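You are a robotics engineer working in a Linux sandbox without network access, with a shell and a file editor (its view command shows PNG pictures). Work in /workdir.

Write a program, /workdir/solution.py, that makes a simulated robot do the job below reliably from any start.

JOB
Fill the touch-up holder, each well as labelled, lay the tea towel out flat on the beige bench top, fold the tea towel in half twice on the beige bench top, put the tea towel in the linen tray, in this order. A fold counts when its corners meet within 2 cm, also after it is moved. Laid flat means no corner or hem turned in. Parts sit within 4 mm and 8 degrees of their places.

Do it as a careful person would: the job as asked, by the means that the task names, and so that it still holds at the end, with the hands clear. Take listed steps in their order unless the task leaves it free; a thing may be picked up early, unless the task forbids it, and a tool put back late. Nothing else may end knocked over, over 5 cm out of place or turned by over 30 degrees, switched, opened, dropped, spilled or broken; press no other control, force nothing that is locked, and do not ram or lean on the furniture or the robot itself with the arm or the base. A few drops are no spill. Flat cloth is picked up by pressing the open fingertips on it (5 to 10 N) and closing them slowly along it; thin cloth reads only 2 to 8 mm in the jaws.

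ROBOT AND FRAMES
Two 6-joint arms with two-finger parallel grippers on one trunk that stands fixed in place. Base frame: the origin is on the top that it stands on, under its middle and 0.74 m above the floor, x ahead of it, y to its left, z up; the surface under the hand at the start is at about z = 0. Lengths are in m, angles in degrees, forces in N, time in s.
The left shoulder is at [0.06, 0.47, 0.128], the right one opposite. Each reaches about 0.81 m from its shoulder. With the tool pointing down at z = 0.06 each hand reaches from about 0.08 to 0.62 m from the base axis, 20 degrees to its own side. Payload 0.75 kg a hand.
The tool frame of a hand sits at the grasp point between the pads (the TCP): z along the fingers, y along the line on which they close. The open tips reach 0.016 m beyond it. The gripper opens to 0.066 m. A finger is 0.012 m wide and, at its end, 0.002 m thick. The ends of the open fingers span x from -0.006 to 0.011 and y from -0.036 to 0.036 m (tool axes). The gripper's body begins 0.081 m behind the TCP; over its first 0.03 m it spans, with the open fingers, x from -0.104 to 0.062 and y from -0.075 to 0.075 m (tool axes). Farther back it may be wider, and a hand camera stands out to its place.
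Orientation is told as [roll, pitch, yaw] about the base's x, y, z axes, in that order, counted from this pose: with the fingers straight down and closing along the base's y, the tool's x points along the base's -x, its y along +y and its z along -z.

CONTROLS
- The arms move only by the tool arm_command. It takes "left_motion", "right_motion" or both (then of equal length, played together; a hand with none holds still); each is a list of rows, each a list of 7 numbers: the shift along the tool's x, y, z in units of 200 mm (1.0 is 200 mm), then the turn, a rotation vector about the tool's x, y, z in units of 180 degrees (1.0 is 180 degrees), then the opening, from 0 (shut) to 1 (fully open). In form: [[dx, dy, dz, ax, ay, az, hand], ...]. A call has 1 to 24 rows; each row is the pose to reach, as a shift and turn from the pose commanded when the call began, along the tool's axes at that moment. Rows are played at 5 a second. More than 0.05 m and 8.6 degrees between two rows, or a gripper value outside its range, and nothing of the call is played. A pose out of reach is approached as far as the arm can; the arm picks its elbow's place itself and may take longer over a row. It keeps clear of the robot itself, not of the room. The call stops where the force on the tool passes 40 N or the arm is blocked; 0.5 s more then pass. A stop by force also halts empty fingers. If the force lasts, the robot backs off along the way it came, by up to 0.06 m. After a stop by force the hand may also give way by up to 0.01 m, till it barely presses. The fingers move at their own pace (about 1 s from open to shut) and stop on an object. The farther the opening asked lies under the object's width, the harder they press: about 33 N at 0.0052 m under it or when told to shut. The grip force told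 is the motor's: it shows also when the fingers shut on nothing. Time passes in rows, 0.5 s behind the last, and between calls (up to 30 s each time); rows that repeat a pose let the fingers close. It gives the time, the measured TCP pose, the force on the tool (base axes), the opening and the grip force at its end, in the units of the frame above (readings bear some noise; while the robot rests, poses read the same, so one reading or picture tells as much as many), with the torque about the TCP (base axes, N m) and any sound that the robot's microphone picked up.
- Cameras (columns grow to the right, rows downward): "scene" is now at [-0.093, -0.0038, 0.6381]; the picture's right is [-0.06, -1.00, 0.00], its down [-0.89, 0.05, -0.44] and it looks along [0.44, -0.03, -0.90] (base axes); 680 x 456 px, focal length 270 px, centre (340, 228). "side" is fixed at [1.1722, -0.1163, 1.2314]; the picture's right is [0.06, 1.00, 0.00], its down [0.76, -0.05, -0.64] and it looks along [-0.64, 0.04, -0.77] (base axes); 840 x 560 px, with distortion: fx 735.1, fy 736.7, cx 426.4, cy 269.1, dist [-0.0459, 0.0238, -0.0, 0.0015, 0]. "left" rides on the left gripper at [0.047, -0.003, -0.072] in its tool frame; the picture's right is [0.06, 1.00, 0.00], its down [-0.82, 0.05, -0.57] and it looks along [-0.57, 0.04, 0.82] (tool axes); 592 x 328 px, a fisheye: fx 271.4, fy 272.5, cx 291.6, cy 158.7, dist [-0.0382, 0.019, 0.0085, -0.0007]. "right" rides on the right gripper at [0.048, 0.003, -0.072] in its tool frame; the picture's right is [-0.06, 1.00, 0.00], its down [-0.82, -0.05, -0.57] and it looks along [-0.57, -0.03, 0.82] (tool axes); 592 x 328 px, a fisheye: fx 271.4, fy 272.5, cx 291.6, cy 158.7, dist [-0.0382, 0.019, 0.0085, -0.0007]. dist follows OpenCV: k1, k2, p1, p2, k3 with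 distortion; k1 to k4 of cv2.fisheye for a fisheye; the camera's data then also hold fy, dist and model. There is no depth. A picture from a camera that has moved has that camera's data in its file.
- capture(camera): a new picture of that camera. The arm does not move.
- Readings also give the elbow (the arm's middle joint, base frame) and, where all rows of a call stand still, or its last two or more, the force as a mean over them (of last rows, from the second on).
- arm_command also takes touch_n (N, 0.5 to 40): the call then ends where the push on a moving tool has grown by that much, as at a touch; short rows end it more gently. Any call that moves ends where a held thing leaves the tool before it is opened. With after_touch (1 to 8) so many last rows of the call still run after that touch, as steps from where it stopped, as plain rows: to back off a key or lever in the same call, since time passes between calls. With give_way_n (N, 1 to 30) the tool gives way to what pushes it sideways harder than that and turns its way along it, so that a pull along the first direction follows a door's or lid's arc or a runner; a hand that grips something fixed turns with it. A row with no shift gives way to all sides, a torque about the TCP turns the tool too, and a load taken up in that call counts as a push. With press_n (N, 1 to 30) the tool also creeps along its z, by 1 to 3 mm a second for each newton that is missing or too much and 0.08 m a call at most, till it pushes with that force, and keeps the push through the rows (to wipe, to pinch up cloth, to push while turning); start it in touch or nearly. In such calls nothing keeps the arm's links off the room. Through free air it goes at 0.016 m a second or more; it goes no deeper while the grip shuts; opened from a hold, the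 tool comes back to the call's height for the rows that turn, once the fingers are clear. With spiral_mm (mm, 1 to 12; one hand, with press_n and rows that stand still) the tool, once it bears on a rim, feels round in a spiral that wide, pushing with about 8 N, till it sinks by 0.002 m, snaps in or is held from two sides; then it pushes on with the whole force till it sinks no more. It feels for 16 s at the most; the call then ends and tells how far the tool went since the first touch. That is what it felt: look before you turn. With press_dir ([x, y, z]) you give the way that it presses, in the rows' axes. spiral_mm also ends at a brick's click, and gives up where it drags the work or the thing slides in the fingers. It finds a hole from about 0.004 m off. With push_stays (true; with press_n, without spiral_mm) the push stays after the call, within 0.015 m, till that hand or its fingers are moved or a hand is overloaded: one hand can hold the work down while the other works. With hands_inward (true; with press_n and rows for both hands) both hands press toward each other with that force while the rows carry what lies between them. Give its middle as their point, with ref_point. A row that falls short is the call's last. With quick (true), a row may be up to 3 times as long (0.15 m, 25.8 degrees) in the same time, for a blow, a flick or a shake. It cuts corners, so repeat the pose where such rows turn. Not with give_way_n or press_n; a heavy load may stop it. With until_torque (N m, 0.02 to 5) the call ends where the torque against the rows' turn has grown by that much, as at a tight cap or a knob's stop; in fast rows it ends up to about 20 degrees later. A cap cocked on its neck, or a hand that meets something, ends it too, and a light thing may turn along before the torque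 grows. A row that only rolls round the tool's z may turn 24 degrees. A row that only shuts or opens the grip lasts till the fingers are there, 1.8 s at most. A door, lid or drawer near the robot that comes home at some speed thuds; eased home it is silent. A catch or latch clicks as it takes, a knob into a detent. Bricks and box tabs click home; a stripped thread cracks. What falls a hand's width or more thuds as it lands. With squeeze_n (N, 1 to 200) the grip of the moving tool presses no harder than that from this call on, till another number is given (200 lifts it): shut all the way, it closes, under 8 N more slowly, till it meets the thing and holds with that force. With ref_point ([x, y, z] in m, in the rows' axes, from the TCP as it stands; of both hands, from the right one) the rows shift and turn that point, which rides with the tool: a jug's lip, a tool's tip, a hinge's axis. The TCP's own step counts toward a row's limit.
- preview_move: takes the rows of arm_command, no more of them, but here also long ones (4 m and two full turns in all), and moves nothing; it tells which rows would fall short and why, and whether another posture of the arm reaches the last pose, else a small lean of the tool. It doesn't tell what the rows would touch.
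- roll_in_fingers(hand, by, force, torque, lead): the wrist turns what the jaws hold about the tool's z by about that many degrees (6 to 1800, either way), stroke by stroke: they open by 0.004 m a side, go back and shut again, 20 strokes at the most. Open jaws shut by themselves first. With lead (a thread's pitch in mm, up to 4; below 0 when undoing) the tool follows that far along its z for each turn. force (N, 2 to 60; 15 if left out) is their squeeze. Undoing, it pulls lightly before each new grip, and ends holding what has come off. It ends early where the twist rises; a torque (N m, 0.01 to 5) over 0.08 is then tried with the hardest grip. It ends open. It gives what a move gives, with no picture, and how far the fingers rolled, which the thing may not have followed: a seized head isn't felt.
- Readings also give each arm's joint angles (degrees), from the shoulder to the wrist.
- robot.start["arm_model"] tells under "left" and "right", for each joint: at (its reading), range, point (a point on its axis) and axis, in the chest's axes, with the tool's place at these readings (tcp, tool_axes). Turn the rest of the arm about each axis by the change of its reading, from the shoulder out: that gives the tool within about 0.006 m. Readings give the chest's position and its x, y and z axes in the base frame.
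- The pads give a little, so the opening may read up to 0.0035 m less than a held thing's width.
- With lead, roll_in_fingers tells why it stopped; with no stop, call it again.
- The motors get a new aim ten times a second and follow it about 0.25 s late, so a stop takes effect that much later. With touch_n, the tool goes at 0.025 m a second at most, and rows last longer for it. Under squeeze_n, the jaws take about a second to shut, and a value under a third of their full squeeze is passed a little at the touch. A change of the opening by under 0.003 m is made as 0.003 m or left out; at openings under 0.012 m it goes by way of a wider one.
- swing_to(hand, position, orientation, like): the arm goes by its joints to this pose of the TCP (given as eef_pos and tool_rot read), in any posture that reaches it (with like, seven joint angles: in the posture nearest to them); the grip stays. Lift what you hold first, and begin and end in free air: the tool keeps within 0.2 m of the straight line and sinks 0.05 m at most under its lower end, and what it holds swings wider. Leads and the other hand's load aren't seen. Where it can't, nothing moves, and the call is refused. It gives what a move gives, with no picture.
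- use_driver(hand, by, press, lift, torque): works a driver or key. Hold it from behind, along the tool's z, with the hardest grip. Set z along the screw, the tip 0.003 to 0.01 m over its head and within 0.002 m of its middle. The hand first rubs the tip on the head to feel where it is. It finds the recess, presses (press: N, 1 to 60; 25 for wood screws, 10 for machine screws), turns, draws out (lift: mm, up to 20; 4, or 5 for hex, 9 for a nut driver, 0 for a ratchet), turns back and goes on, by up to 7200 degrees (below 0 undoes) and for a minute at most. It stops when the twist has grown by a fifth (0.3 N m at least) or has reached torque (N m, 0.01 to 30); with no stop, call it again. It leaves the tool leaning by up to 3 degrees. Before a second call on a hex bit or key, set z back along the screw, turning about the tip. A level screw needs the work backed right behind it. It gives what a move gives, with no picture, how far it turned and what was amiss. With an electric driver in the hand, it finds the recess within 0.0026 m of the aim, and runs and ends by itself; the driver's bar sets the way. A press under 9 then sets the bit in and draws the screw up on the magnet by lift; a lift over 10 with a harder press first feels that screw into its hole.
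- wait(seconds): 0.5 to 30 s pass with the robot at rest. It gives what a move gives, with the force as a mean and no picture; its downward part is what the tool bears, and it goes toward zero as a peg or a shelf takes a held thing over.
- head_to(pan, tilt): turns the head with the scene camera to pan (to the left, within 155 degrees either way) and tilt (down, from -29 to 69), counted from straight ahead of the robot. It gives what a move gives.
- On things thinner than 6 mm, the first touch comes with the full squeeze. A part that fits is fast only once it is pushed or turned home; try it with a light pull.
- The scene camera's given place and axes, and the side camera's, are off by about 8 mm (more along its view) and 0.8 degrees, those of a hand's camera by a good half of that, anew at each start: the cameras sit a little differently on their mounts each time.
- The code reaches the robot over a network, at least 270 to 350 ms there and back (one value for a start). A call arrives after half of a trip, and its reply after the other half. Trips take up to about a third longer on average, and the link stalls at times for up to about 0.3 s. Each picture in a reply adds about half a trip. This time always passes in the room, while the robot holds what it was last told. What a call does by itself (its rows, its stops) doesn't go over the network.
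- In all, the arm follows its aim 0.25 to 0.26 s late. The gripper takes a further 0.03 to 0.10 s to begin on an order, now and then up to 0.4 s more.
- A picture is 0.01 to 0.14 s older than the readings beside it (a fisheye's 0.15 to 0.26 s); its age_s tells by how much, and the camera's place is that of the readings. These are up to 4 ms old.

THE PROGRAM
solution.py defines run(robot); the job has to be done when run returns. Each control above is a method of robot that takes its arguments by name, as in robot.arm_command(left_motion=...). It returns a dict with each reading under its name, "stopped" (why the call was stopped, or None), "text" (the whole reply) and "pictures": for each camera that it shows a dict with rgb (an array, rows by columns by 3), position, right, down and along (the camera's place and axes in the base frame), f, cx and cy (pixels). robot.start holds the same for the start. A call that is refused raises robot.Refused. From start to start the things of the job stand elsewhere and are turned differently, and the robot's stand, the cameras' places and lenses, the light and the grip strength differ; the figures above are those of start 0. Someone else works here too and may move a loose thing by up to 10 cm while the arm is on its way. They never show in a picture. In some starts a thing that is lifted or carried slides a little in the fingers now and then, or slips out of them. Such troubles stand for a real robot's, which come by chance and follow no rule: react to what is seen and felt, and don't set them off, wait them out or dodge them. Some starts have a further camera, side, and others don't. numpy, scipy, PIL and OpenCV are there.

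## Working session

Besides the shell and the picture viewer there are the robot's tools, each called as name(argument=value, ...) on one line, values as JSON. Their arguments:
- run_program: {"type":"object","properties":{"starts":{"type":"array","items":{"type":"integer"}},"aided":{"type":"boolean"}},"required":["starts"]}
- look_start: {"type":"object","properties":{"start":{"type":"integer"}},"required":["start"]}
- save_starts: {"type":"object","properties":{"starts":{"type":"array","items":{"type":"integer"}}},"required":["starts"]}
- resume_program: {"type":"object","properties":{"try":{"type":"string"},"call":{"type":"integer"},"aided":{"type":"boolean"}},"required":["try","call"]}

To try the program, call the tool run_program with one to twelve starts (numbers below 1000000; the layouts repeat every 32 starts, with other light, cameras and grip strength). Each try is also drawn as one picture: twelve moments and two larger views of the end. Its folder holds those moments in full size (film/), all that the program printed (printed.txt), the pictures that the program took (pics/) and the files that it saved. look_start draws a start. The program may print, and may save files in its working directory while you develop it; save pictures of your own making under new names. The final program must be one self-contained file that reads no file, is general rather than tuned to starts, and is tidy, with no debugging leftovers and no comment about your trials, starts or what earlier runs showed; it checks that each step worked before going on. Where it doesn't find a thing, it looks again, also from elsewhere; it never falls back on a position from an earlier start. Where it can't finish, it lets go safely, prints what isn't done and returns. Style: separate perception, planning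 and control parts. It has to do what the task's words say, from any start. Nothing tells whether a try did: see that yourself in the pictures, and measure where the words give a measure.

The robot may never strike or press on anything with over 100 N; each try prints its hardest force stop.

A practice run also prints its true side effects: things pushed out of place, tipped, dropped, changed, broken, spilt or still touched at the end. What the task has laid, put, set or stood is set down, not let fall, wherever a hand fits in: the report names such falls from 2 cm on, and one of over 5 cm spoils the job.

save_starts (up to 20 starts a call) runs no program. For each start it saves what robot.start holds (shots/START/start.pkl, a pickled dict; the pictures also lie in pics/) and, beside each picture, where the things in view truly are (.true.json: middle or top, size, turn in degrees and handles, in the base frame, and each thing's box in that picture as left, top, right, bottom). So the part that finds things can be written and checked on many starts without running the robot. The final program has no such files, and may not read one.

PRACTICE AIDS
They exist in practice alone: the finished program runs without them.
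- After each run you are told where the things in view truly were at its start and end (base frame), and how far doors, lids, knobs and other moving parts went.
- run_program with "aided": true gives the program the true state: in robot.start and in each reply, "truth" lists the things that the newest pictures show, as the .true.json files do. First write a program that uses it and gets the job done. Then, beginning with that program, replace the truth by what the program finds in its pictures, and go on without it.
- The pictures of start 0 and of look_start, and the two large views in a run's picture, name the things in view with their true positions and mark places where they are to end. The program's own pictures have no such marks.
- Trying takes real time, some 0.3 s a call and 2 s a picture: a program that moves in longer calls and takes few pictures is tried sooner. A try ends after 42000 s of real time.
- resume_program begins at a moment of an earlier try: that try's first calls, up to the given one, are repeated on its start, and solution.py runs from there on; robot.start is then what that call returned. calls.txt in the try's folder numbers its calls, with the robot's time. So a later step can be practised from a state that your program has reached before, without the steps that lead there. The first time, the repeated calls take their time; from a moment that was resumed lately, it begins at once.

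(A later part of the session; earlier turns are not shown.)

View /workdir/tmp/a.png

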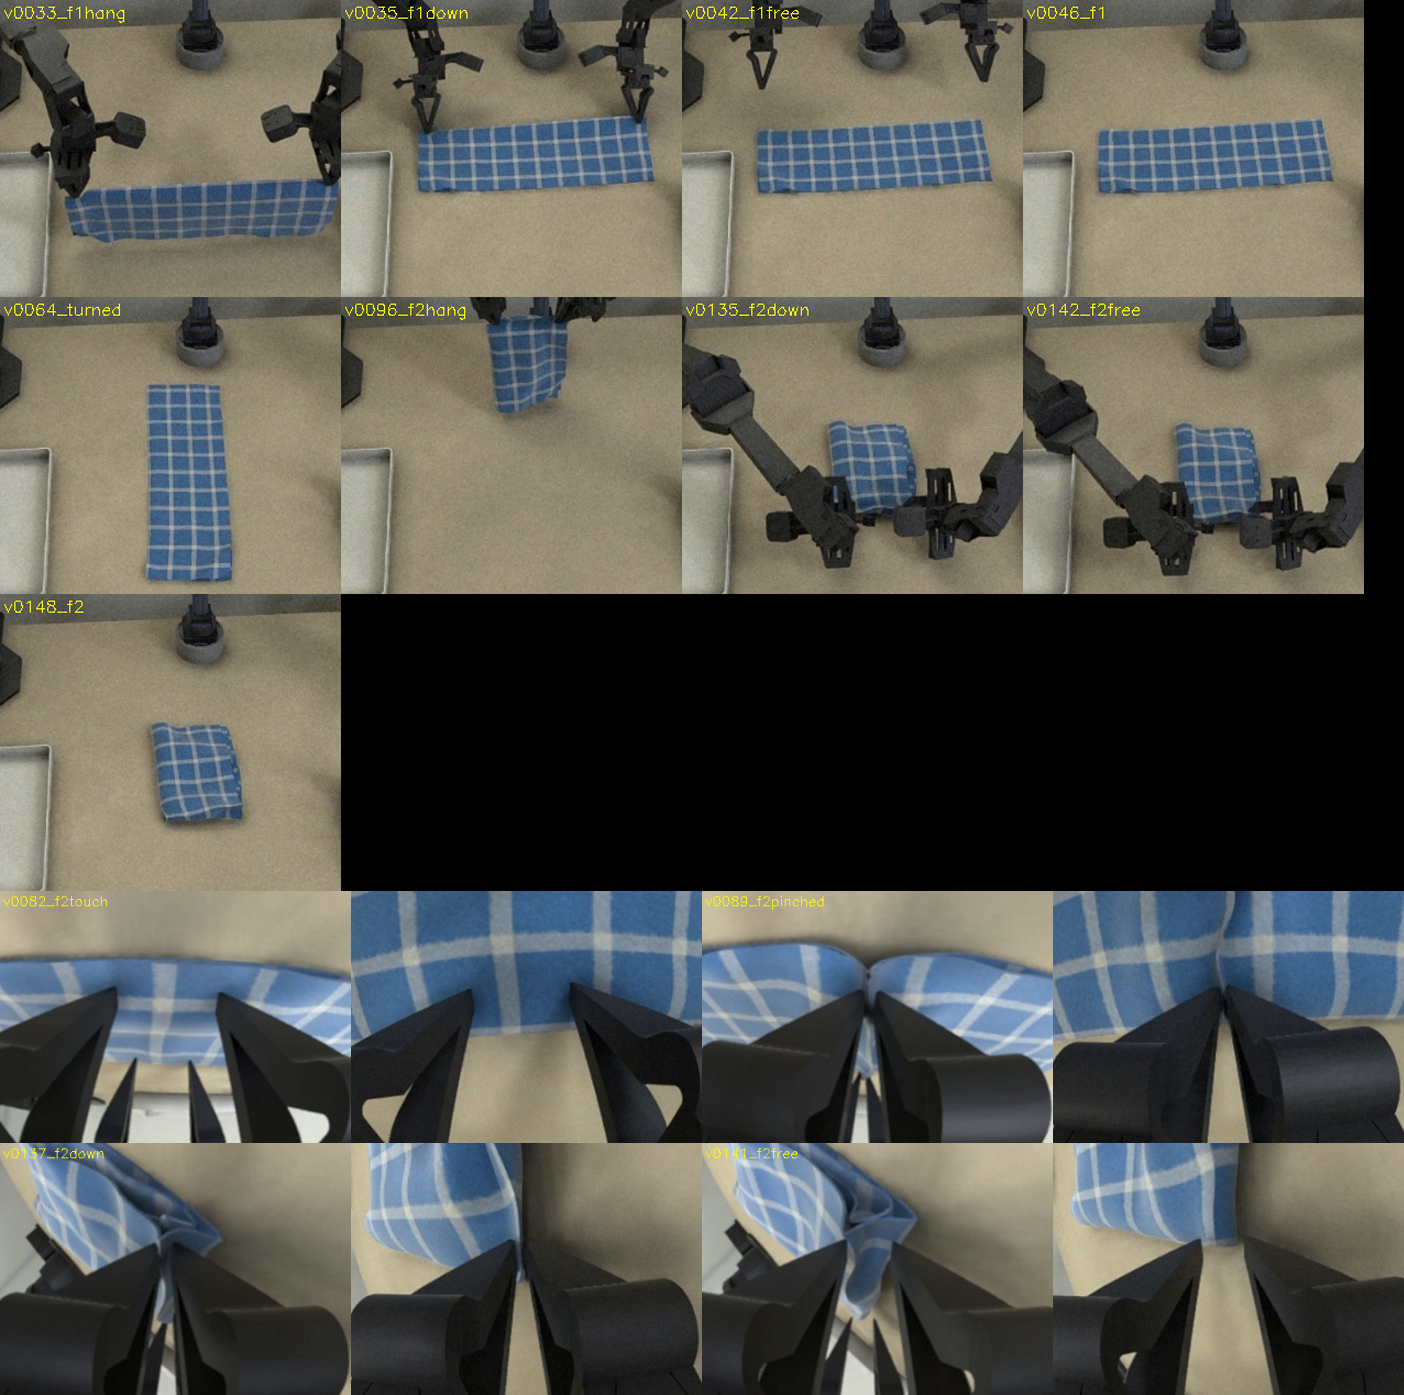

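```bash
cd /workdir; cat src/00_head.py src/10_geometry.py
```

```text
"""Fill the touch-up holder, lay the tea towel flat, fold it twice and put it in the linen tray.

The file has five parts: geometry, perception, planning, control and the job itself.
Lengths are in metres and angles in radians unless a name or a call says degrees.
"""
import copy
import functools
import itertools
from collections import namedtuple

import cv2
import numpy as np
from scipy import ndimage
from scipy.optimize import least_squares
from scipy.spatial.transform import Rotation
import os, pickle, sys, time  # dev
np.set_printoptions(suppress=True, precision=4, linewidth=200)  # dev
DEV = dict(n=0, t=0.0, f=None, calls=0, robot=None)  # dev
def log(*a):  # dev
    if DEV['f'] is None: DEV['f'] = open('log.txt', 'a') if DEV['robot'] else sys.stdout  # dev
    print('[%d %.0f]' % (DEV['calls'], DEV['t']), *a, file=DEV['f'], flush=True)  # dev
def dump(name, obj):  # dev
    if DEV['robot']: pickle.dump(obj, open('d%04d_%s.pkl' % (DEV['calls'], name), 'wb'))  # dev
def show(name, rgb):  # dev
    if DEV['robot']: cv2.imwrite('v%04d_%s.jpg' % (DEV['calls'], name), np.ascontiguousarray(rgb[..., ::-1]))  # dev
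def show_edges(name, view):  # dev
    im = np.where(view.blocked[..., None] > 0, view.rgb // 2 + np.uint8([40, 0, 0]), view.rgb).astype(np.uint8)  # dev
    im = cv2.resize(im, None, fx=2, fy=2, interpolation=cv2.INTER_CUBIC)  # dev
    for (u, v), ok in zip(*DEV['edges']): cv2.circle(im, (int((u * 2 + .5) * 8), int((v * 2 + .5) * 8)), 8, (0, 255, 0) if ok else (255, 0, 0), -1, shift=3)  # dev
    show(name, im); return im  # dev
def view_state(v): return {k: (tuple(x) if isinstance(x, Pose) else x) for k, x in vars(v).items() if k != 'colour'}  # dev


# ======================================================================================
# Geometry: poses, the arms' kinematics and the cameras
# ======================================================================================

UP = np.array([0.0, 0.0, 1.0])
FINGERS_DOWN = np.diag([-1.0, 1.0, -1.0])
FULL_GAP = 0.066
TIP_LENGTH = 0.016
FINGERTIP = np.array([0.004, 0.0, TIP_LENGTH])

Pose = namedtuple("Pose", "p R")


def unit(v):
    v = np.asarray(v, float)
    return v / np.maximum(np.linalg.norm(v, axis=-1, keepdims=True), 1e-12)


def length(v):
    return np.linalg.norm(v, axis=-1)


def at(xy, z):
    """Points at height z over the given places."""
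    xy = np.asarray(xy, float)[..., :2]
    return np.concatenate([xy, np.broadcast_to(z, xy.shape[:-1])[..., None]], axis=-1)


def heading(v):
    return np.arctan2(v[1], v[0])


def direction(angle):
    return np.stack([np.cos(angle), np.sin(angle)], axis=-1)


def left_of(v):
    return np.stack([-v[..., 1], v[..., 0]], axis=-1)


def wrap(angle, period=2 * np.pi):
    return (angle + period / 2) % period - period / 2


def turn(vector):
    return Rotation.from_rotvec(vector).as_matrix()


def turn_between(a, b):
    """The rotation vector, in base axes, that takes orientation a to orientation b."""
    return Rotation.from_matrix(b @ a.T).as_rotvec()


def about_y(a):
    c, s = np.cos(a), np.sin(a)
    return np.array([[c, 0, s], [0, 1, 0], [-s, 0, c]])


def about_z(a):
    c, s = np.cos(a), np.sin(a)
    return np.array([[c, -s, 0], [s, c, 0], [0, 0, 1]])


def pointing_down(yaw, lean=0.0, lean_heading=None):
    """A tool orientation: fingers down, then leant so that they point toward lean_heading."""
    toward = yaw if lean_heading is None else lean_heading
    axis = np.array([np.sin(toward), -np.cos(toward), 0.0])
    return turn(axis * lean) @ about_z(yaw) @ FINGERS_DOWN


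def blend(a, b, t):
    return Pose(a.p + t * (b.p - a.p), turn(t * turn_between(a.R, b.R)) @ a.R)


def compose(a, b):
    return Pose(a.p + a.R @ b.p, a.R @ b.R)


def relative(a, b):
    """Pose b as seen from pose a."""
    return Pose(a.R.T @ (b.p - a.p), a.R.T @ b.R)


def nudged(pose, shift_and_turn):
    return Pose(pose.p + shift_and_turn[:3], turn(shift_and_turn[3:]) @ pose.R)


def pivoted(pose, pivot, shift_and_turn):
    """A pose turned about a pivot, and shifted."""
    R = turn(shift_and_turn[3:])
    return Pose(pivot + shift_and_turn[:3] + R @ (pose.p - pivot), R @ pose.R)


def flat_pose(xy, yaw=0.0, z=0.0):
    return Pose(at(xy, z), about_z(yaw))


def placed(pose, points):
    return pose.p + np.asarray(points) @ pose.R.T


class Kinematics:
    """One arm's joints, and the fixed errors between its readings and its true pose."""

    UPPER_ARM = np.array([0.06, 0.0, 0.30])
    FOREARM = 0.30
    HAND = 0.20
    LIMITS = np.radians([[-175, 175], [-104, 70], [2, 178], [-175, 175], [-105, 126], [-175, 175]])

    def __init__(self, side):
        self.mirror = 1.0 if side == "right" else -1.0
        self.shoulder = np.array([0.06, -0.47 * self.mirror, 0.128])
        self.joint_errors = np.zeros(6)

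    def from_readings(self, degrees):
        m = self.mirror
        return np.radians(np.delete(degrees, 2)) * [m, 1, 1, m, 1, m]

    def links(self, q):
        """The elbow, the wrist and the tool pose."""
        waist = about_z(q[0])
        elbow = self.shoulder + waist @ about_y(q[1]) @ self.UPPER_ARM
        forearm = waist @ about_y(q[1] + q[2])
        wrist = elbow + self.FOREARM * forearm[:, 2]
        R = forearm @ about_z(q[3]) @ about_y(q[4]) @ about_z(q[5])
        return elbow, wrist, Pose(wrist + self.HAND * R[:, 2], R)

    def forward(self, q):
        return self.links(q)[2]

    def inverse(self, pose):
        """The elbow-up joints for a pose; a pose beyond reach gives the stretched arm."""
        d = pose.p - self.HAND * pose.R[:, 2] - self.shoulder
        upper, fore, span = length(self.UPPER_ARM), self.FOREARM, length(d)
        crank = np.arctan2(self.UPPER_ARM[0], self.UPPER_ARM[2])
        inner = np.arccos(np.clip((upper ** 2 + span ** 2 - fore ** 2) / (2 * upper * span), -1, 1))
        bend = np.arccos(np.clip((span ** 2 - upper ** 2 - fore ** 2) / (2 * upper * fore), -1, 1))
        q = np.zeros(6)
        q[:3] = heading(d), np.arctan2(length(d[:2]), d[2]) - inner - crank, bend + crank
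        w = (about_z(q[0]) @ about_y(q[1] + q[2])).T @ pose.R
        q[3:] = np.arctan2(w[1, 2], w[0, 2]), np.arccos(np.clip(w[2, 2], -1, 1)), np.arctan2(w[2, 1], -w[2, 0])
        return q

    def margin(self, pose):
        """How far the pose keeps the joints from their limits and from stretched postures."""
        q = self.inverse(pose)
        low, high = self.LIMITS.T
        stretched = q[2] - np.radians(26)
        straight_wrist = q[4] - np.radians(15)
        rolled = np.radians(100) - abs(q[3])
        return min((q - low).min(), (high - q).min(), stretched, straight_wrist, rolled)

    def shifted(self, pose, q, errors):
        a, b = self.forward(q), self.forward(q + errors)
        return Pose(pose.p + b.p - a.p, b.R @ a.R.T @ pose.R)

    def true_pose(self, read, q):
        return self.shifted(read, q, self.joint_errors)

    def read_pose(self, true):
        """The reading that the arm shows when the tool truly is at this pose."""
        return self.shifted(true, self.inverse(true), -self.joint_errors)

    def azimuth(self, point):
        return heading(np.asarray(point)[:2] - self.shoulder[:2])


class View:
    """A picture with the lens and the pose of the camera that took it."""

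    def __init__(self, picture):
        self.rgb = np.asarray(picture["rgb"])
        u, _, v = np.linalg.svd(np.array([picture["right"], picture["down"], picture["along"]], float).T)
        self.given = self.pose = Pose(np.array(picture["position"], float), u @ v)
        self.focal = np.array([picture["f"], picture.get("fy", picture["f"])], float)
        self.centre = np.array([picture["cx"], picture["cy"]], float)
        self.fisheye = np.array(picture["dist"], float) if picture.get("model") == "fisheye" else None
        self.blocked = np.zeros(self.rgb.shape[:2], np.uint8)
        if self.fisheye is not None:
            rows, cols = np.indices(self.blocked.shape)
            self.blocked[np.hypot(cols - self.centre[0], rows - self.centre[1]) > 0.48 * self.rgb.shape[1]] = 1

    def _bend(self, angle):
        return 1 + np.polyval(np.append(self.fisheye[::-1], 0.0), angle ** 2)

    def pixels(self, local):
        if self.fisheye is None:
            return local[..., :2] / np.maximum(local[..., 2:], 1e-3) * self.focal + self.centre
        radius = np.maximum(length(local[..., :2]), 1e-9)
        angle = np.minimum(np.arctan2(radius, local[..., 2]), 1.5)
        return local[..., :2] * (angle * self._bend(angle) / radius)[..., None] * self.focal + self.centre

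    def project(self, points):
        return self.pixels((np.asarray(points, float) - self.pose.p) @ self.pose.R)

    def local_rays(self, uv):
        m = (np.asarray(uv, float) - self.centre) / self.focal
        if self.fisheye is None:
            return unit(at(m, 1.0))
        angle = bent = np.maximum(length(m), 1e-9)
        for _ in range(8):
            angle = bent / self._bend(angle)
        return at(m * (np.sin(angle) / bent)[..., None], np.cos(angle))

    def rays(self, uv):
        return self.local_rays(uv) @ self.pose.R.T

    def on_level(self, uv, z):
        """Where the rays through these pixels meet the level plane at height z."""
        rays = self.rays(uv)
        return self.pose.p + rays * ((z - self.pose.p[2]) / np.minimum(rays[..., 2], -1e-3))[..., None]

    def sample(self, image, uv, outside=0.0):
        """Values of an image of this view's size at pixel positions of any shape."""
        uv = np.asarray(uv, np.float32)
        flat = uv.reshape(-1, 2)
        grid = np.resize(flat, (len(flat) // 1024 + 1, 1024, 2))
        values = cv2.remap(image, grid, None, cv2.INTER_LINEAR, borderValue=(outside,) * 4)
        return values.reshape((-1,) + image.shape[2:])[:len(flat)].reshape(uv.shape[:-1] + image.shape[2:])

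    def sees(self, uv):
        return self.sample(self.blocked.astype(np.float32), uv, outside=1.0) < 0.01

    def outline_of(self, points):
        """A mask of the convex body that these points span."""
        mask = np.zeros_like(self.blocked)
        points = np.asarray(points, float).reshape(-1, 3)
        points = points[(points - self.pose.p) @ self.pose.R[:, 2] > 0.005]
        if len(points) > 2:
            hull = cv2.convexHull(np.round(np.clip(self.project(points), -2000, 2000) * 8).astype(np.int32))
            cv2.fillConvexPoly(mask, hull, 1, shift=3)
        return mask
```

```bash
cd /workdir; cat src/30_plan.py src/40_control.py src/50_setup.py
```

```text
# ======================================================================================
# Planning: where to look from, and how to take and set the containers
# ======================================================================================

SAFE_HEIGHT = 0.17
CAMERA_PLACE = np.array([0.0475, 0.0, -0.072])
CLEAR_SIGHT = unit([-0.35, 0.0, 0.94])


def parking_pose(kinematics):
    return Pose(np.array([0.31, kinematics.shoulder[1] * 1.03, 0.25]), pointing_down(0.0))


def looking_at(point, R, distance):
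    """The tool pose from which the hand camera sees a point ahead of the fingertips."""
    return Pose(point - R @ (CAMERA_PLACE + distance * CLEAR_SIGHT), R)


def calibration_poses(kinematics, point, count):
    """Tool poses in varied postures from which a point is seen from above, as near as the arm can get."""
    def good(pose):
        sight = unit(placed(pose, CAMERA_PLACE) - point)
        return pose.p[2] > SAFE_HEIGHT and sight[2] > 0.56 and kinematics.margin(pose) > 0.05

    toward = kinematics.azimuth(point)
    poses = []
    for yaw, lean, aside in np.radians([(0, 0, 0), (60, 0, 0), (25, 25, 70), (0, -22, 0), (-25, 25, -70), (-60, 0, 0),
                                        (0, 33, 0), (-50, 38, 0), (-85, 48, 0), (-20, 35, -20), (20, 35, 15),
                                        (50, 38, 0), (85, 48, 0), (0, 28, 0)]):
        R = pointing_down(toward + yaw, lean, toward + aside)
        poses += itertools.islice(filter(good, (looking_at(point, R, far) for far in np.arange(0.24, 0.55, 0.01))), 1)
    return poses[:count]


def arc(kinematics, start, goal, pieces=6, roll_delay=1.0):
    """Poses from start to goal along which the joints and the height change evenly; the roll may lag or lead."""
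    first, last = kinematics.inverse(start), kinematics.inverse(goal)
    powers = np.array([1, 1, 1, 1, 1, roll_delay])
    return [raised(kinematics.forward(first + t ** powers * (last - first)), start.p[2] + t * (goal.p[2] - start.p[2]))
            for t in np.linspace(0, 1, pieces + 1)[1:-1]] + [goal]


def raised(pose, z):
    return Pose(at(pose.p, z), pose.R)


def skin(corners, spacing=0.008):
    """Points on the faces of a box-like solid with these eight corners."""
    grid = corners.reshape(2, 2, 2, 3)
    shares = [np.linspace(0, 1, int(length(np.diff(grid, axis=axis)).max() / spacing) + 2) for axis in range(3)]
    mesh = box(*shares)
    mesh = mesh[((mesh == 0) | (mesh == 1)).any(axis=1)]
    u, v, w = (np.stack([1 - share, share], axis=1) for share in mesh.T)
    return np.einsum("ni,nj,nk,ijkd->nd", u, v, w, grid)


@functools.lru_cache(maxsize=64)
def hand_skin(gap):
    return np.vstack([skin(part, 0.007) for part in finger_parts(gap)] + [skin(part, 0.014) for part in hand_parts()])


class Obstacles:
    """Upright columns and the holder, which a hand has to keep clear of."""

    def __init__(self, arms, holder, containers):
        self.holder = holder
        columns = [(0.0, 0.0, POST_RADIUS + 0.008, 1.0), (0.0, 0.0, 0.06, 0.04)]
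        for kinematics in arms:
            columns += [(*kinematics.shoulder[:2], *size) for size in ((FOOT_RADIUS, 0.075), (0.08, 0.11), (0.06, 0.18))]
        for kind, pose in containers.items():
            if stands(pose):
                columns += [(*pose.p[:2], radius, pose.p[2] + z + 0.002) for radius, z in profile(kind)[3::2]]
            else:
                along = placed(pose, np.linspace(0.1, 0.9, 5)[:, None] * kind.height * UP)
                columns += [(x, y, kind.radius + 0.003, z + kind.radius) for x, y, z in along]
        self.columns = np.array(columns)

    def clearance(self, points):
        """The least distance of the points from any obstacle; below zero where they are inside one."""
        def distance(aside, above):
            return np.hypot(np.maximum(aside, 0), np.maximum(above, 0)) + np.minimum(np.maximum(aside, above), 0)

        columns = self.columns[length(self.columns[:, :2] - points[:, :2].mean(axis=0)) < 0.32]
        gaps = distance(length(points[:, None, :2] - columns[:, :2]) - columns[:, 2], points[:, 2:] - columns[:, 3])
        local = (points - self.holder.p) @ self.holder.R
        from_holder = distance((np.abs(local[:, :2]) - HOLDER_HALF).max(axis=1), local[:, 2] - HOLDER_TOP + 0.008)
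        return min(gaps.min(initial=1.0), from_holder.min())


Grasp = namedtuple("Grasp", "pose gap clearance cost")
PAD_MIDDLE = np.array([0.003, 0.0, 0.0])
ENOUGH_CLEARANCE = 0.012
YAWS = np.radians(np.arange(-160, 161, 10))


def grip_height(kind):
    """As low as the well allows for a short container, and on the body for a bottle."""
    return max(0.047, kind.height - (0.042 if kind.bottle else 0.020))


def best_hand_pose(kinematics, obstacles, options, gap):
    """Of poses with their costs, the reachable one that leaves the hand the most room for its cost."""
    points = hand_skin(gap)
    best = None
    for pose, cost in sorted(options, key=lambda option: option[1]):
        if best and cost >= best.cost:
            break
        if min(kinematics.margin(pose), kinematics.margin(raised(pose, SAFE_HEIGHT + 0.015))) > 0.03:
            clearance = min(obstacles.clearance(placed(pose, points)), 4 * placed(pose, points)[:, 2].min())
            cost += max(ENOUGH_CLEARANCE - clearance, 0.0)
            if best is None or cost < best.cost:
                best = Grasp(pose, gap, clearance, cost)
    return best


def tool_for(held, bottom, R):
    """The tool pose near orientation R that holds the container upright with its bottom at a point."""
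    axis = R @ held.R[:, 2]
    upright = turn(unit(np.cross(axis, UP)) * np.arccos(np.clip(axis[2], -1, 1))) @ R
    return Pose(bottom - upright @ held.p, upright)


def plan_setting(kinematics, obstacles, kind, held, bottom):
    """How to stand a held container at a point and let go of it."""
    azimuth = kinematics.azimuth(bottom)
    options = [(tool_for(held, bottom, pointing_down(azimuth + yaw)), 0.002 * abs(yaw)) for yaw in YAWS]
    return best_hand_pose(kinematics, obstacles, options, 2 * kind.radius + 0.009)


def plan_grasp(kinematics, obstacles, kind, container, seat):
    """How to take a standing container from above, with a lean that also suits its seat."""
    point = placed(container, grip_height(kind) * UP)
    azimuth = kinematics.azimuth(point)
    options = []
    for lean in np.radians([0, 10, -10, 20, -20]):
        poses = [Pose(point - R @ PAD_MIDDLE, R) for R in (pointing_down(azimuth + yaw, lean) for yaw in YAWS)]
        setting = plan_setting(kinematics, obstacles, kind, relative(poses[0], container), seat.p)
        if setting is not None:
            cost = 0.012 * abs(lean) + setting.cost
            options += [(pose, cost + 0.001 * abs(yaw)) for pose, yaw in zip(poses, YAWS)]
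    return best_hand_pose(kinematics, obstacles, options, min(FULL_GAP, 2 * kind.radius + 0.016))


def free_spot(kinematics, obstacles):
    """A place on the bench, handy for the arm, with room round it."""
    spots = Chart((0.22, 0.14), (0.34, 0.46), 0.02).places.reshape(-1, 2)
    room = [min(obstacles.clearance(at([spot], 0.01)), 0.09) for spot in spots]
    return at(spots[np.argmax(room - 0.1 * np.abs(length(spots - kinematics.shoulder[:2]) - 0.3))], 0.0)


def plan_righting(kinematics, obstacles, kind, container):
    """How to take a lying container: leaning, so that it can be stood up, or else from straight above."""
    point = placed(container, min(grip_height(kind), kind.height - 0.016) * UP)
    toward_bottom, spot = heading(-container.R[:, 2]), free_spot(kinematics, obstacles)
    gap = min(FULL_GAP, 2 * kind.radius + 0.016)
    options = []
    for lean, flip in itertools.product(np.radians([0, 30, 40, 50]), (0.0, np.pi)):
        R = pointing_down(toward_bottom + flip, lean, toward_bottom)
        pose = Pose(point - R @ PAD_MIDDLE, R)
        lowest = placed(pose, hand_skin(gap))[:, 2].min() - (point[2] - kind.radius)
        pose = raised(pose, pose.p[2] + max(0.004 - lowest, 0.0))
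        setting = plan_setting(kinematics, obstacles, kind, relative(pose, container), spot)
        if lean == 0:
            options.append((pose, 0.015))
        elif setting is not None and setting.clearance > 0.008 and pose.p[2] < point[2] + 0.01:
            options.append((pose, setting.cost))
    return best_hand_pose(kinematics, obstacles, options, gap)


def plan_setting_aside(kinematics, obstacles, kind, held):
    """How to leave a held container on the bench: standing, or else lying with its cap toward the arm."""
    spot = free_spot(kinematics, obstacles)
    if abs(held.R[2, 2]) > 0.3:
        return plan_setting(kinematics, obstacles, kind, held, spot)
    lying = lying_pose(kind, at(spot, kind.radius), kinematics.azimuth(spot) + np.pi)
    tool = compose(lying, relative(held, flat_pose((0.0, 0.0))))
    rolls = (turn(lying.R[:, 2] * angle) for angle in np.radians(np.arange(0, 360, 5)))
    tool = min((Pose(lying.p + R @ (tool.p - lying.p), R @ tool.R) for R in rolls), key=lambda pose: pose.R[2, 2])
    return best_hand_pose(kinematics, obstacles, [(tool, 0.0)], 2 * kind.radius + 0.012)


def plan_crossing(kinematics, obstacles, points, start, goal):
    """A route up from start and across to above goal, as low as the points of the hand and its load allow."""
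    def route_at(z, roll_delay):
        top = raised(start, max(z, start.p[2]))
        return [top] + arc(kinematics, top, raised(goal, z), 24, roll_delay)

    def room(route):
        return min(0.022, *(obstacles.clearance(placed(pose, points)) for pose in route))

    highest = max(0.22, goal.p[2])
    roll_delay = max((1.0, 4.0, 0.25), key=lambda delay: room(route_at(highest, delay)))
    best = room(route_at(highest, roll_delay))
    routes = (route_at(z, roll_delay) for z in np.append(np.arange(goal.p[2], highest, 0.01), highest))
    return next(route for route in routes if room(route) > best - 0.002)[::2]


# ======================================================================================
# Control: moving the arms and taking pictures
# ======================================================================================

ROW_TIME = 0.2
MAX_ROWS = 24
MAX_STEP = 0.045
MAX_TURN = np.radians(8.0)


class Trouble(Exception):
    """A step could not be done."""


class Arm:
    """One arm's latest readings and the pose that it was last told to take."""

    def __init__(self, side, reply):
        self.side = side
        self.kinematics = Kinematics(side)
        self.note(reply)
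        self.command, self.command_known = self.read, False
        self.told_gap = min(self.gap, FULL_GAP)
        self.mount = None

    def note(self, reply):
        def reading(name):
            return np.array(reply[self.side + "_" + name], float)

        R = Rotation.from_euler("xyz", reading("tool_rot"), degrees=True).as_matrix() @ FINGERS_DOWN
        self.read = Pose(reading("eef_pos"), R)
        self.angles = reading("joint angles")
        self.joints = self.kinematics.from_readings(self.angles)
        self.gap = float(reading("finger_gap"))
        self.force = reading("contact_force")

    @property
    def pose(self):
        """Where the tool truly is."""
        return self.kinematics.true_pose(self.read, self.joints)

    @property
    def aim(self):
        """Where the tool would truly be if it followed its command exactly."""
        return self.kinematics.true_pose(self.command, self.kinematics.inverse(self.command))

    def parts(self):
        return arm_parts(self.kinematics, self.joints + self.kinematics.joint_errors, self.gap)

    def rows(self, poses, gaps):
        steps = [relative(self.command, pose) for pose in poses]
        return [[*(step.p / 0.2).tolist(), *(Rotation.from_matrix(step.R).as_rotvec() / np.pi).tolist(),
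                 float(np.clip(gap / FULL_GAP, 0, 1))] for step, gap in zip(steps, gaps)]


def timed(routes, speed):
    """Poses, one a row, along routes of equally many corners that are to be travelled together."""
    def rows_needed(a, b):
        return max(length(b.p - a.p) / min(speed * ROW_TIME, MAX_STEP), length(turn_between(a.R, b.R)) / MAX_TURN)

    needs = np.max([[rows_needed(a, b) for a, b in zip(route, route[1:])] for route in routes], axis=0)
    reached = np.append(0.0, np.cumsum(needs + 1e-6))
    count = int(np.ceil(reached[-1]))
    places = np.interp(np.arange(1, count + 1) / count * reached[-1], reached, np.arange(len(reached)))
    legs = np.minimum(places.astype(int), len(needs) - 1)
    return [[blend(route[leg], route[leg + 1], place - leg) for leg, place in zip(legs, places)] for route in routes]


class Rig:
    """The robot's controls, in true poses."""

    def __init__(self, robot):
        self.robot = robot
        self.left, self.right = self.arms = [Arm(side, robot.start) for side in ("left", "right")]
        self.head_camera = None
        self.bench_colours = {}
        DEV['robot'] = robot; DEV['rig'] = self  # dev

    def call(self, control, **arguments):
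        DEV['calls'] += 1  # dev
        reply = getattr(self.robot, control)(**arguments)
        if "left_eef_pos" in reply:
            for arm in self.arms:
                arm.note(reply)
        DEV['t'] = reply.get('t', DEV['t']); DEV['reply'] = reply  # dev
        if reply.get('truth'): DEV.setdefault('truth', {}).update({t['name']: t for t in reply['truth']})  # dev
        if reply['stopped']: log('   stopped:', reply['stopped'])  # dev
        return reply

    def play(self, tracks, gaps, **options):
        """Plays each arm's poses (as read) with its openings; returns why it stopped early, if it did."""
        count = len(next(iter(tracks.values())))
        size = int(np.ceil(count / np.ceil(count / MAX_ROWS)))
        for first in range(0, count, size):
            part = slice(first, first + size)
            motions = {arm.side + "_motion": arm.rows(poses[part], gaps[arm][part]) for arm, poses in tracks.items()}
            reply = self.call("arm_command", **motions, **options)
            stopped = reply["stopped"] or next((key for key in reply if "out of reach" in key), None)
            if stopped and not reply["stopped"]: log('   SHORT', stopped, reply[stopped])  # dev
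            for arm, poses in tracks.items():
                arm.command, arm.told_gap = poses[part][-1], gaps[arm][part][-1]
                if stopped or "press_n" in options:
                    arm.command, arm.command_known = arm.read, False
            if stopped:
                return stopped
        return None

    def travel(self, routes, speed=0.22, gap=None, rest=0, **options):
        """Takes each arm through its true poses; rest rows at the end stand still."""
        tracks = timed([[arm.command] + [arm.kinematics.read_pose(pose) for pose in route]
                        for arm, route in routes.items()], speed)
        tracks = {arm: track + track[-1:] * rest for arm, track in zip(routes, tracks)}
        gaps = {arm: [arm.told_gap if gap is None else gap] * len(track) for arm, track in tracks.items()}
        return self.play(tracks, gaps, **options)

    def move(self, arm, *route, **options):
        return self.travel({arm: route}, **options)

    def shift(self, arm, offset, **options):
        """Moves the command by an offset in base axes."""
        aim = arm.aim
        return self.move(arm, Pose(aim.p + offset, aim.R), **options)

    def home_in(self, arm, goal, **options):
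        """Moves so that the tool itself comes to the goal, if it trails its command as it does now."""
        aim, pose = arm.aim, arm.pose
        return self.move(arm, Pose(goal.p + aim.p - pose.p, aim.R @ pose.R.T @ goal.R), **options)

    def grip(self, arms, gap, rows=1, **options):
        """Takes the fingers to a gap, evenly over some rows."""
        gaps = {arm: np.linspace(min(arm.gap, FULL_GAP), gap, rows + 1)[1:] for arm in arms}
        return self.play({arm: [arm.command] * rows for arm in arms}, gaps, **options)

    def swing(self, arm, pose):
        """Goes to a nearby pose by the joints, which also makes the command known again."""
        read = arm.kinematics.read_pose(pose)
        orientation = Rotation.from_matrix(read.R @ FINGERS_DOWN).as_euler("xyz", degrees=True)
        stopped = self.call("swing_to", hand=arm.side, position=read.p.tolist(), orientation=orientation.tolist(),
                            like=arm.angles.tolist())["stopped"]
        arm.command, arm.command_known = (arm.read, False) if stopped else (read, True)
        return stopped

    def regain_command(self, arm):
        if not arm.command_known:
            self.swing(arm, arm.aim)

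    def capture(self, camera):
        return View(self.call("capture", camera=camera)["pictures"][camera])

    def _balanced(self, view, camera):
        bench = bench_colour_in(view)
        if bench is not None:
            self.bench_colours[camera] = bench
        balance(view, self.bench_colours.get(camera, BENCH_COLOUR))
        DEV['view'] = view  # dev
        return view

    def look(self, arm):
        """A picture from an arm's hand camera, with the robot's own parts marked as in the way."""
        view = self.capture(arm.side)
        view.pose = compose(arm.pose, arm.mount or relative(arm.read, view.given))
        block(view, [placed(arm.pose, part) for part in finger_parts(arm.gap)], margin=4)
        block(view, self.other(arm).parts())
        return self._balanced(view, arm.side)

    def overview(self):
        """A picture from the head camera, with the arms marked as in the way."""
        view = self.capture("scene")
        view.pose = self.head_camera or view.given
        block(view, self.left.parts() + self.right.parts())
        return self._balanced(view, "scene")

    def other(self, arm):
        return self.right if arm is self.left else self.left


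# ======================================================================================
# The job: getting the cameras and the arms to agree
# ======================================================================================

HEAD_TILT_DEGREES = 62.0


def park(rig, *arms):
    """Raises the hands and takes them to the sides, out of the head camera's way."""
    def route(arm):
        start = raised(arm.aim, max(arm.aim.p[2], SAFE_HEIGHT + 0.01))
        return [start] + arc(arm.kinematics, start, parking_pose(arm.kinematics))

    rig.travel({arm: route(arm) for arm in arms})
    for arm in arms:
        rig.regain_command(arm)


def measure_mount(rig, arm):
    view = rig.capture(arm.side)
    arm.mount = find_camera_mount(view, relative(arm.read, view.given), arm.gap)
    return arm.mount is not None


def calibrate(rig, holder):
    """Learns the errors of both arms from pictures of the holder; returns the holder's pose."""
    sightings = []
    for arm in rig.arms:
        poses = calibration_poses(arm.kinematics, at(holder.p, HOLDER_TOP), 7)
        for y in (0.2, 0.3, 0.1):
            rig.move(arm, Pose(np.array([0.28, -y * arm.kinematics.mirror, SAFE_HEIGHT]), pointing_down(0.0)),
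                     gap=FULL_GAP)
            if measure_mount(rig, arm):
                break
        else:
            raise Trouble(f"the {arm.side} camera does not show the fingertips")
        mount = arm.mount
        for pose in poses:
            rig.move(arm, pose, rest=1)
            view = rig.look(arm)
            yaws = heading(holder.R[:, 0]) + np.radians(np.arange(-9, 10, 3))
            rough, score = search_holder(view, holder.p, 0.08, yaws, 0.003)
            log('sighting', arm.side, arm.pose.p, (rough.p - holder.p) * 1000, score)  # dev
            camera = camera_against_holder(view, rough, [0.01] * 3 + [0.05] * 3, (7, 5, 3, 2, 1.5))
            show_edges('cal', view)  # dev
            if camera is not None:
                sightings.append(Sighting(arm.kinematics, arm.read, arm.joints, mount, camera))
                holder, solved = solve_calibration(sightings, holder)
                for each in rig.arms:
                    if each.kinematics in solved:
                        each.kinematics.joint_errors, each.mount = solved[each.kinematics]
        log(arm.side, 'joint errors', np.degrees(arm.kinematics.joint_errors), 'mount', arm.mount.p, 'holder', holder.p, np.degrees(heading(holder.R[:, 0])))  # dev
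        park(rig, arm)
    return holder


def line_up_head(rig, view, seen, holder):
    """Corrects the head camera's pose so that it sees the holder where the hands found it."""
    camera = camera_against_holder(view, seen, [0.004, 0.004, 0.012] + [0.012] * 3, (2, 1.5, 1))
    if camera is not None:
        view.pose = rig.head_camera = compose(holder, camera)


def find_holder(rig):
    """A picture of the head camera that shows the holder, and the holder's pose in it."""
    for pan in (0.0, 12.0, -8.0):
        rig.call("head_to", pan=pan, tilt=HEAD_TILT_DEGREES)
        view = rig.overview()
        holder = holder_in_overview(view)
        if holder is not None:
            return view, holder
    raise Trouble("the holder was not found")


def set_up(rig):
    """Calibrates on the holder, anew if that is moved meanwhile; returns its pose and the bench's edges."""
    for arm in rig.arms:
        rig.regain_command(arm)
    park(rig, *rig.arms)
    _, before = find_holder(rig)
    for _ in range(3):
        holder = calibrate(rig, before)
        view, after = find_holder(rig)
        if length(after.p - before.p) < 0.004 and length(turn_between(after.R, before.R)) < 0.03:
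            line_up_head(rig, view, after, holder)
            return holder, find_bench(view)
        before = after
    raise Trouble("the holder does not stay in its place")
```

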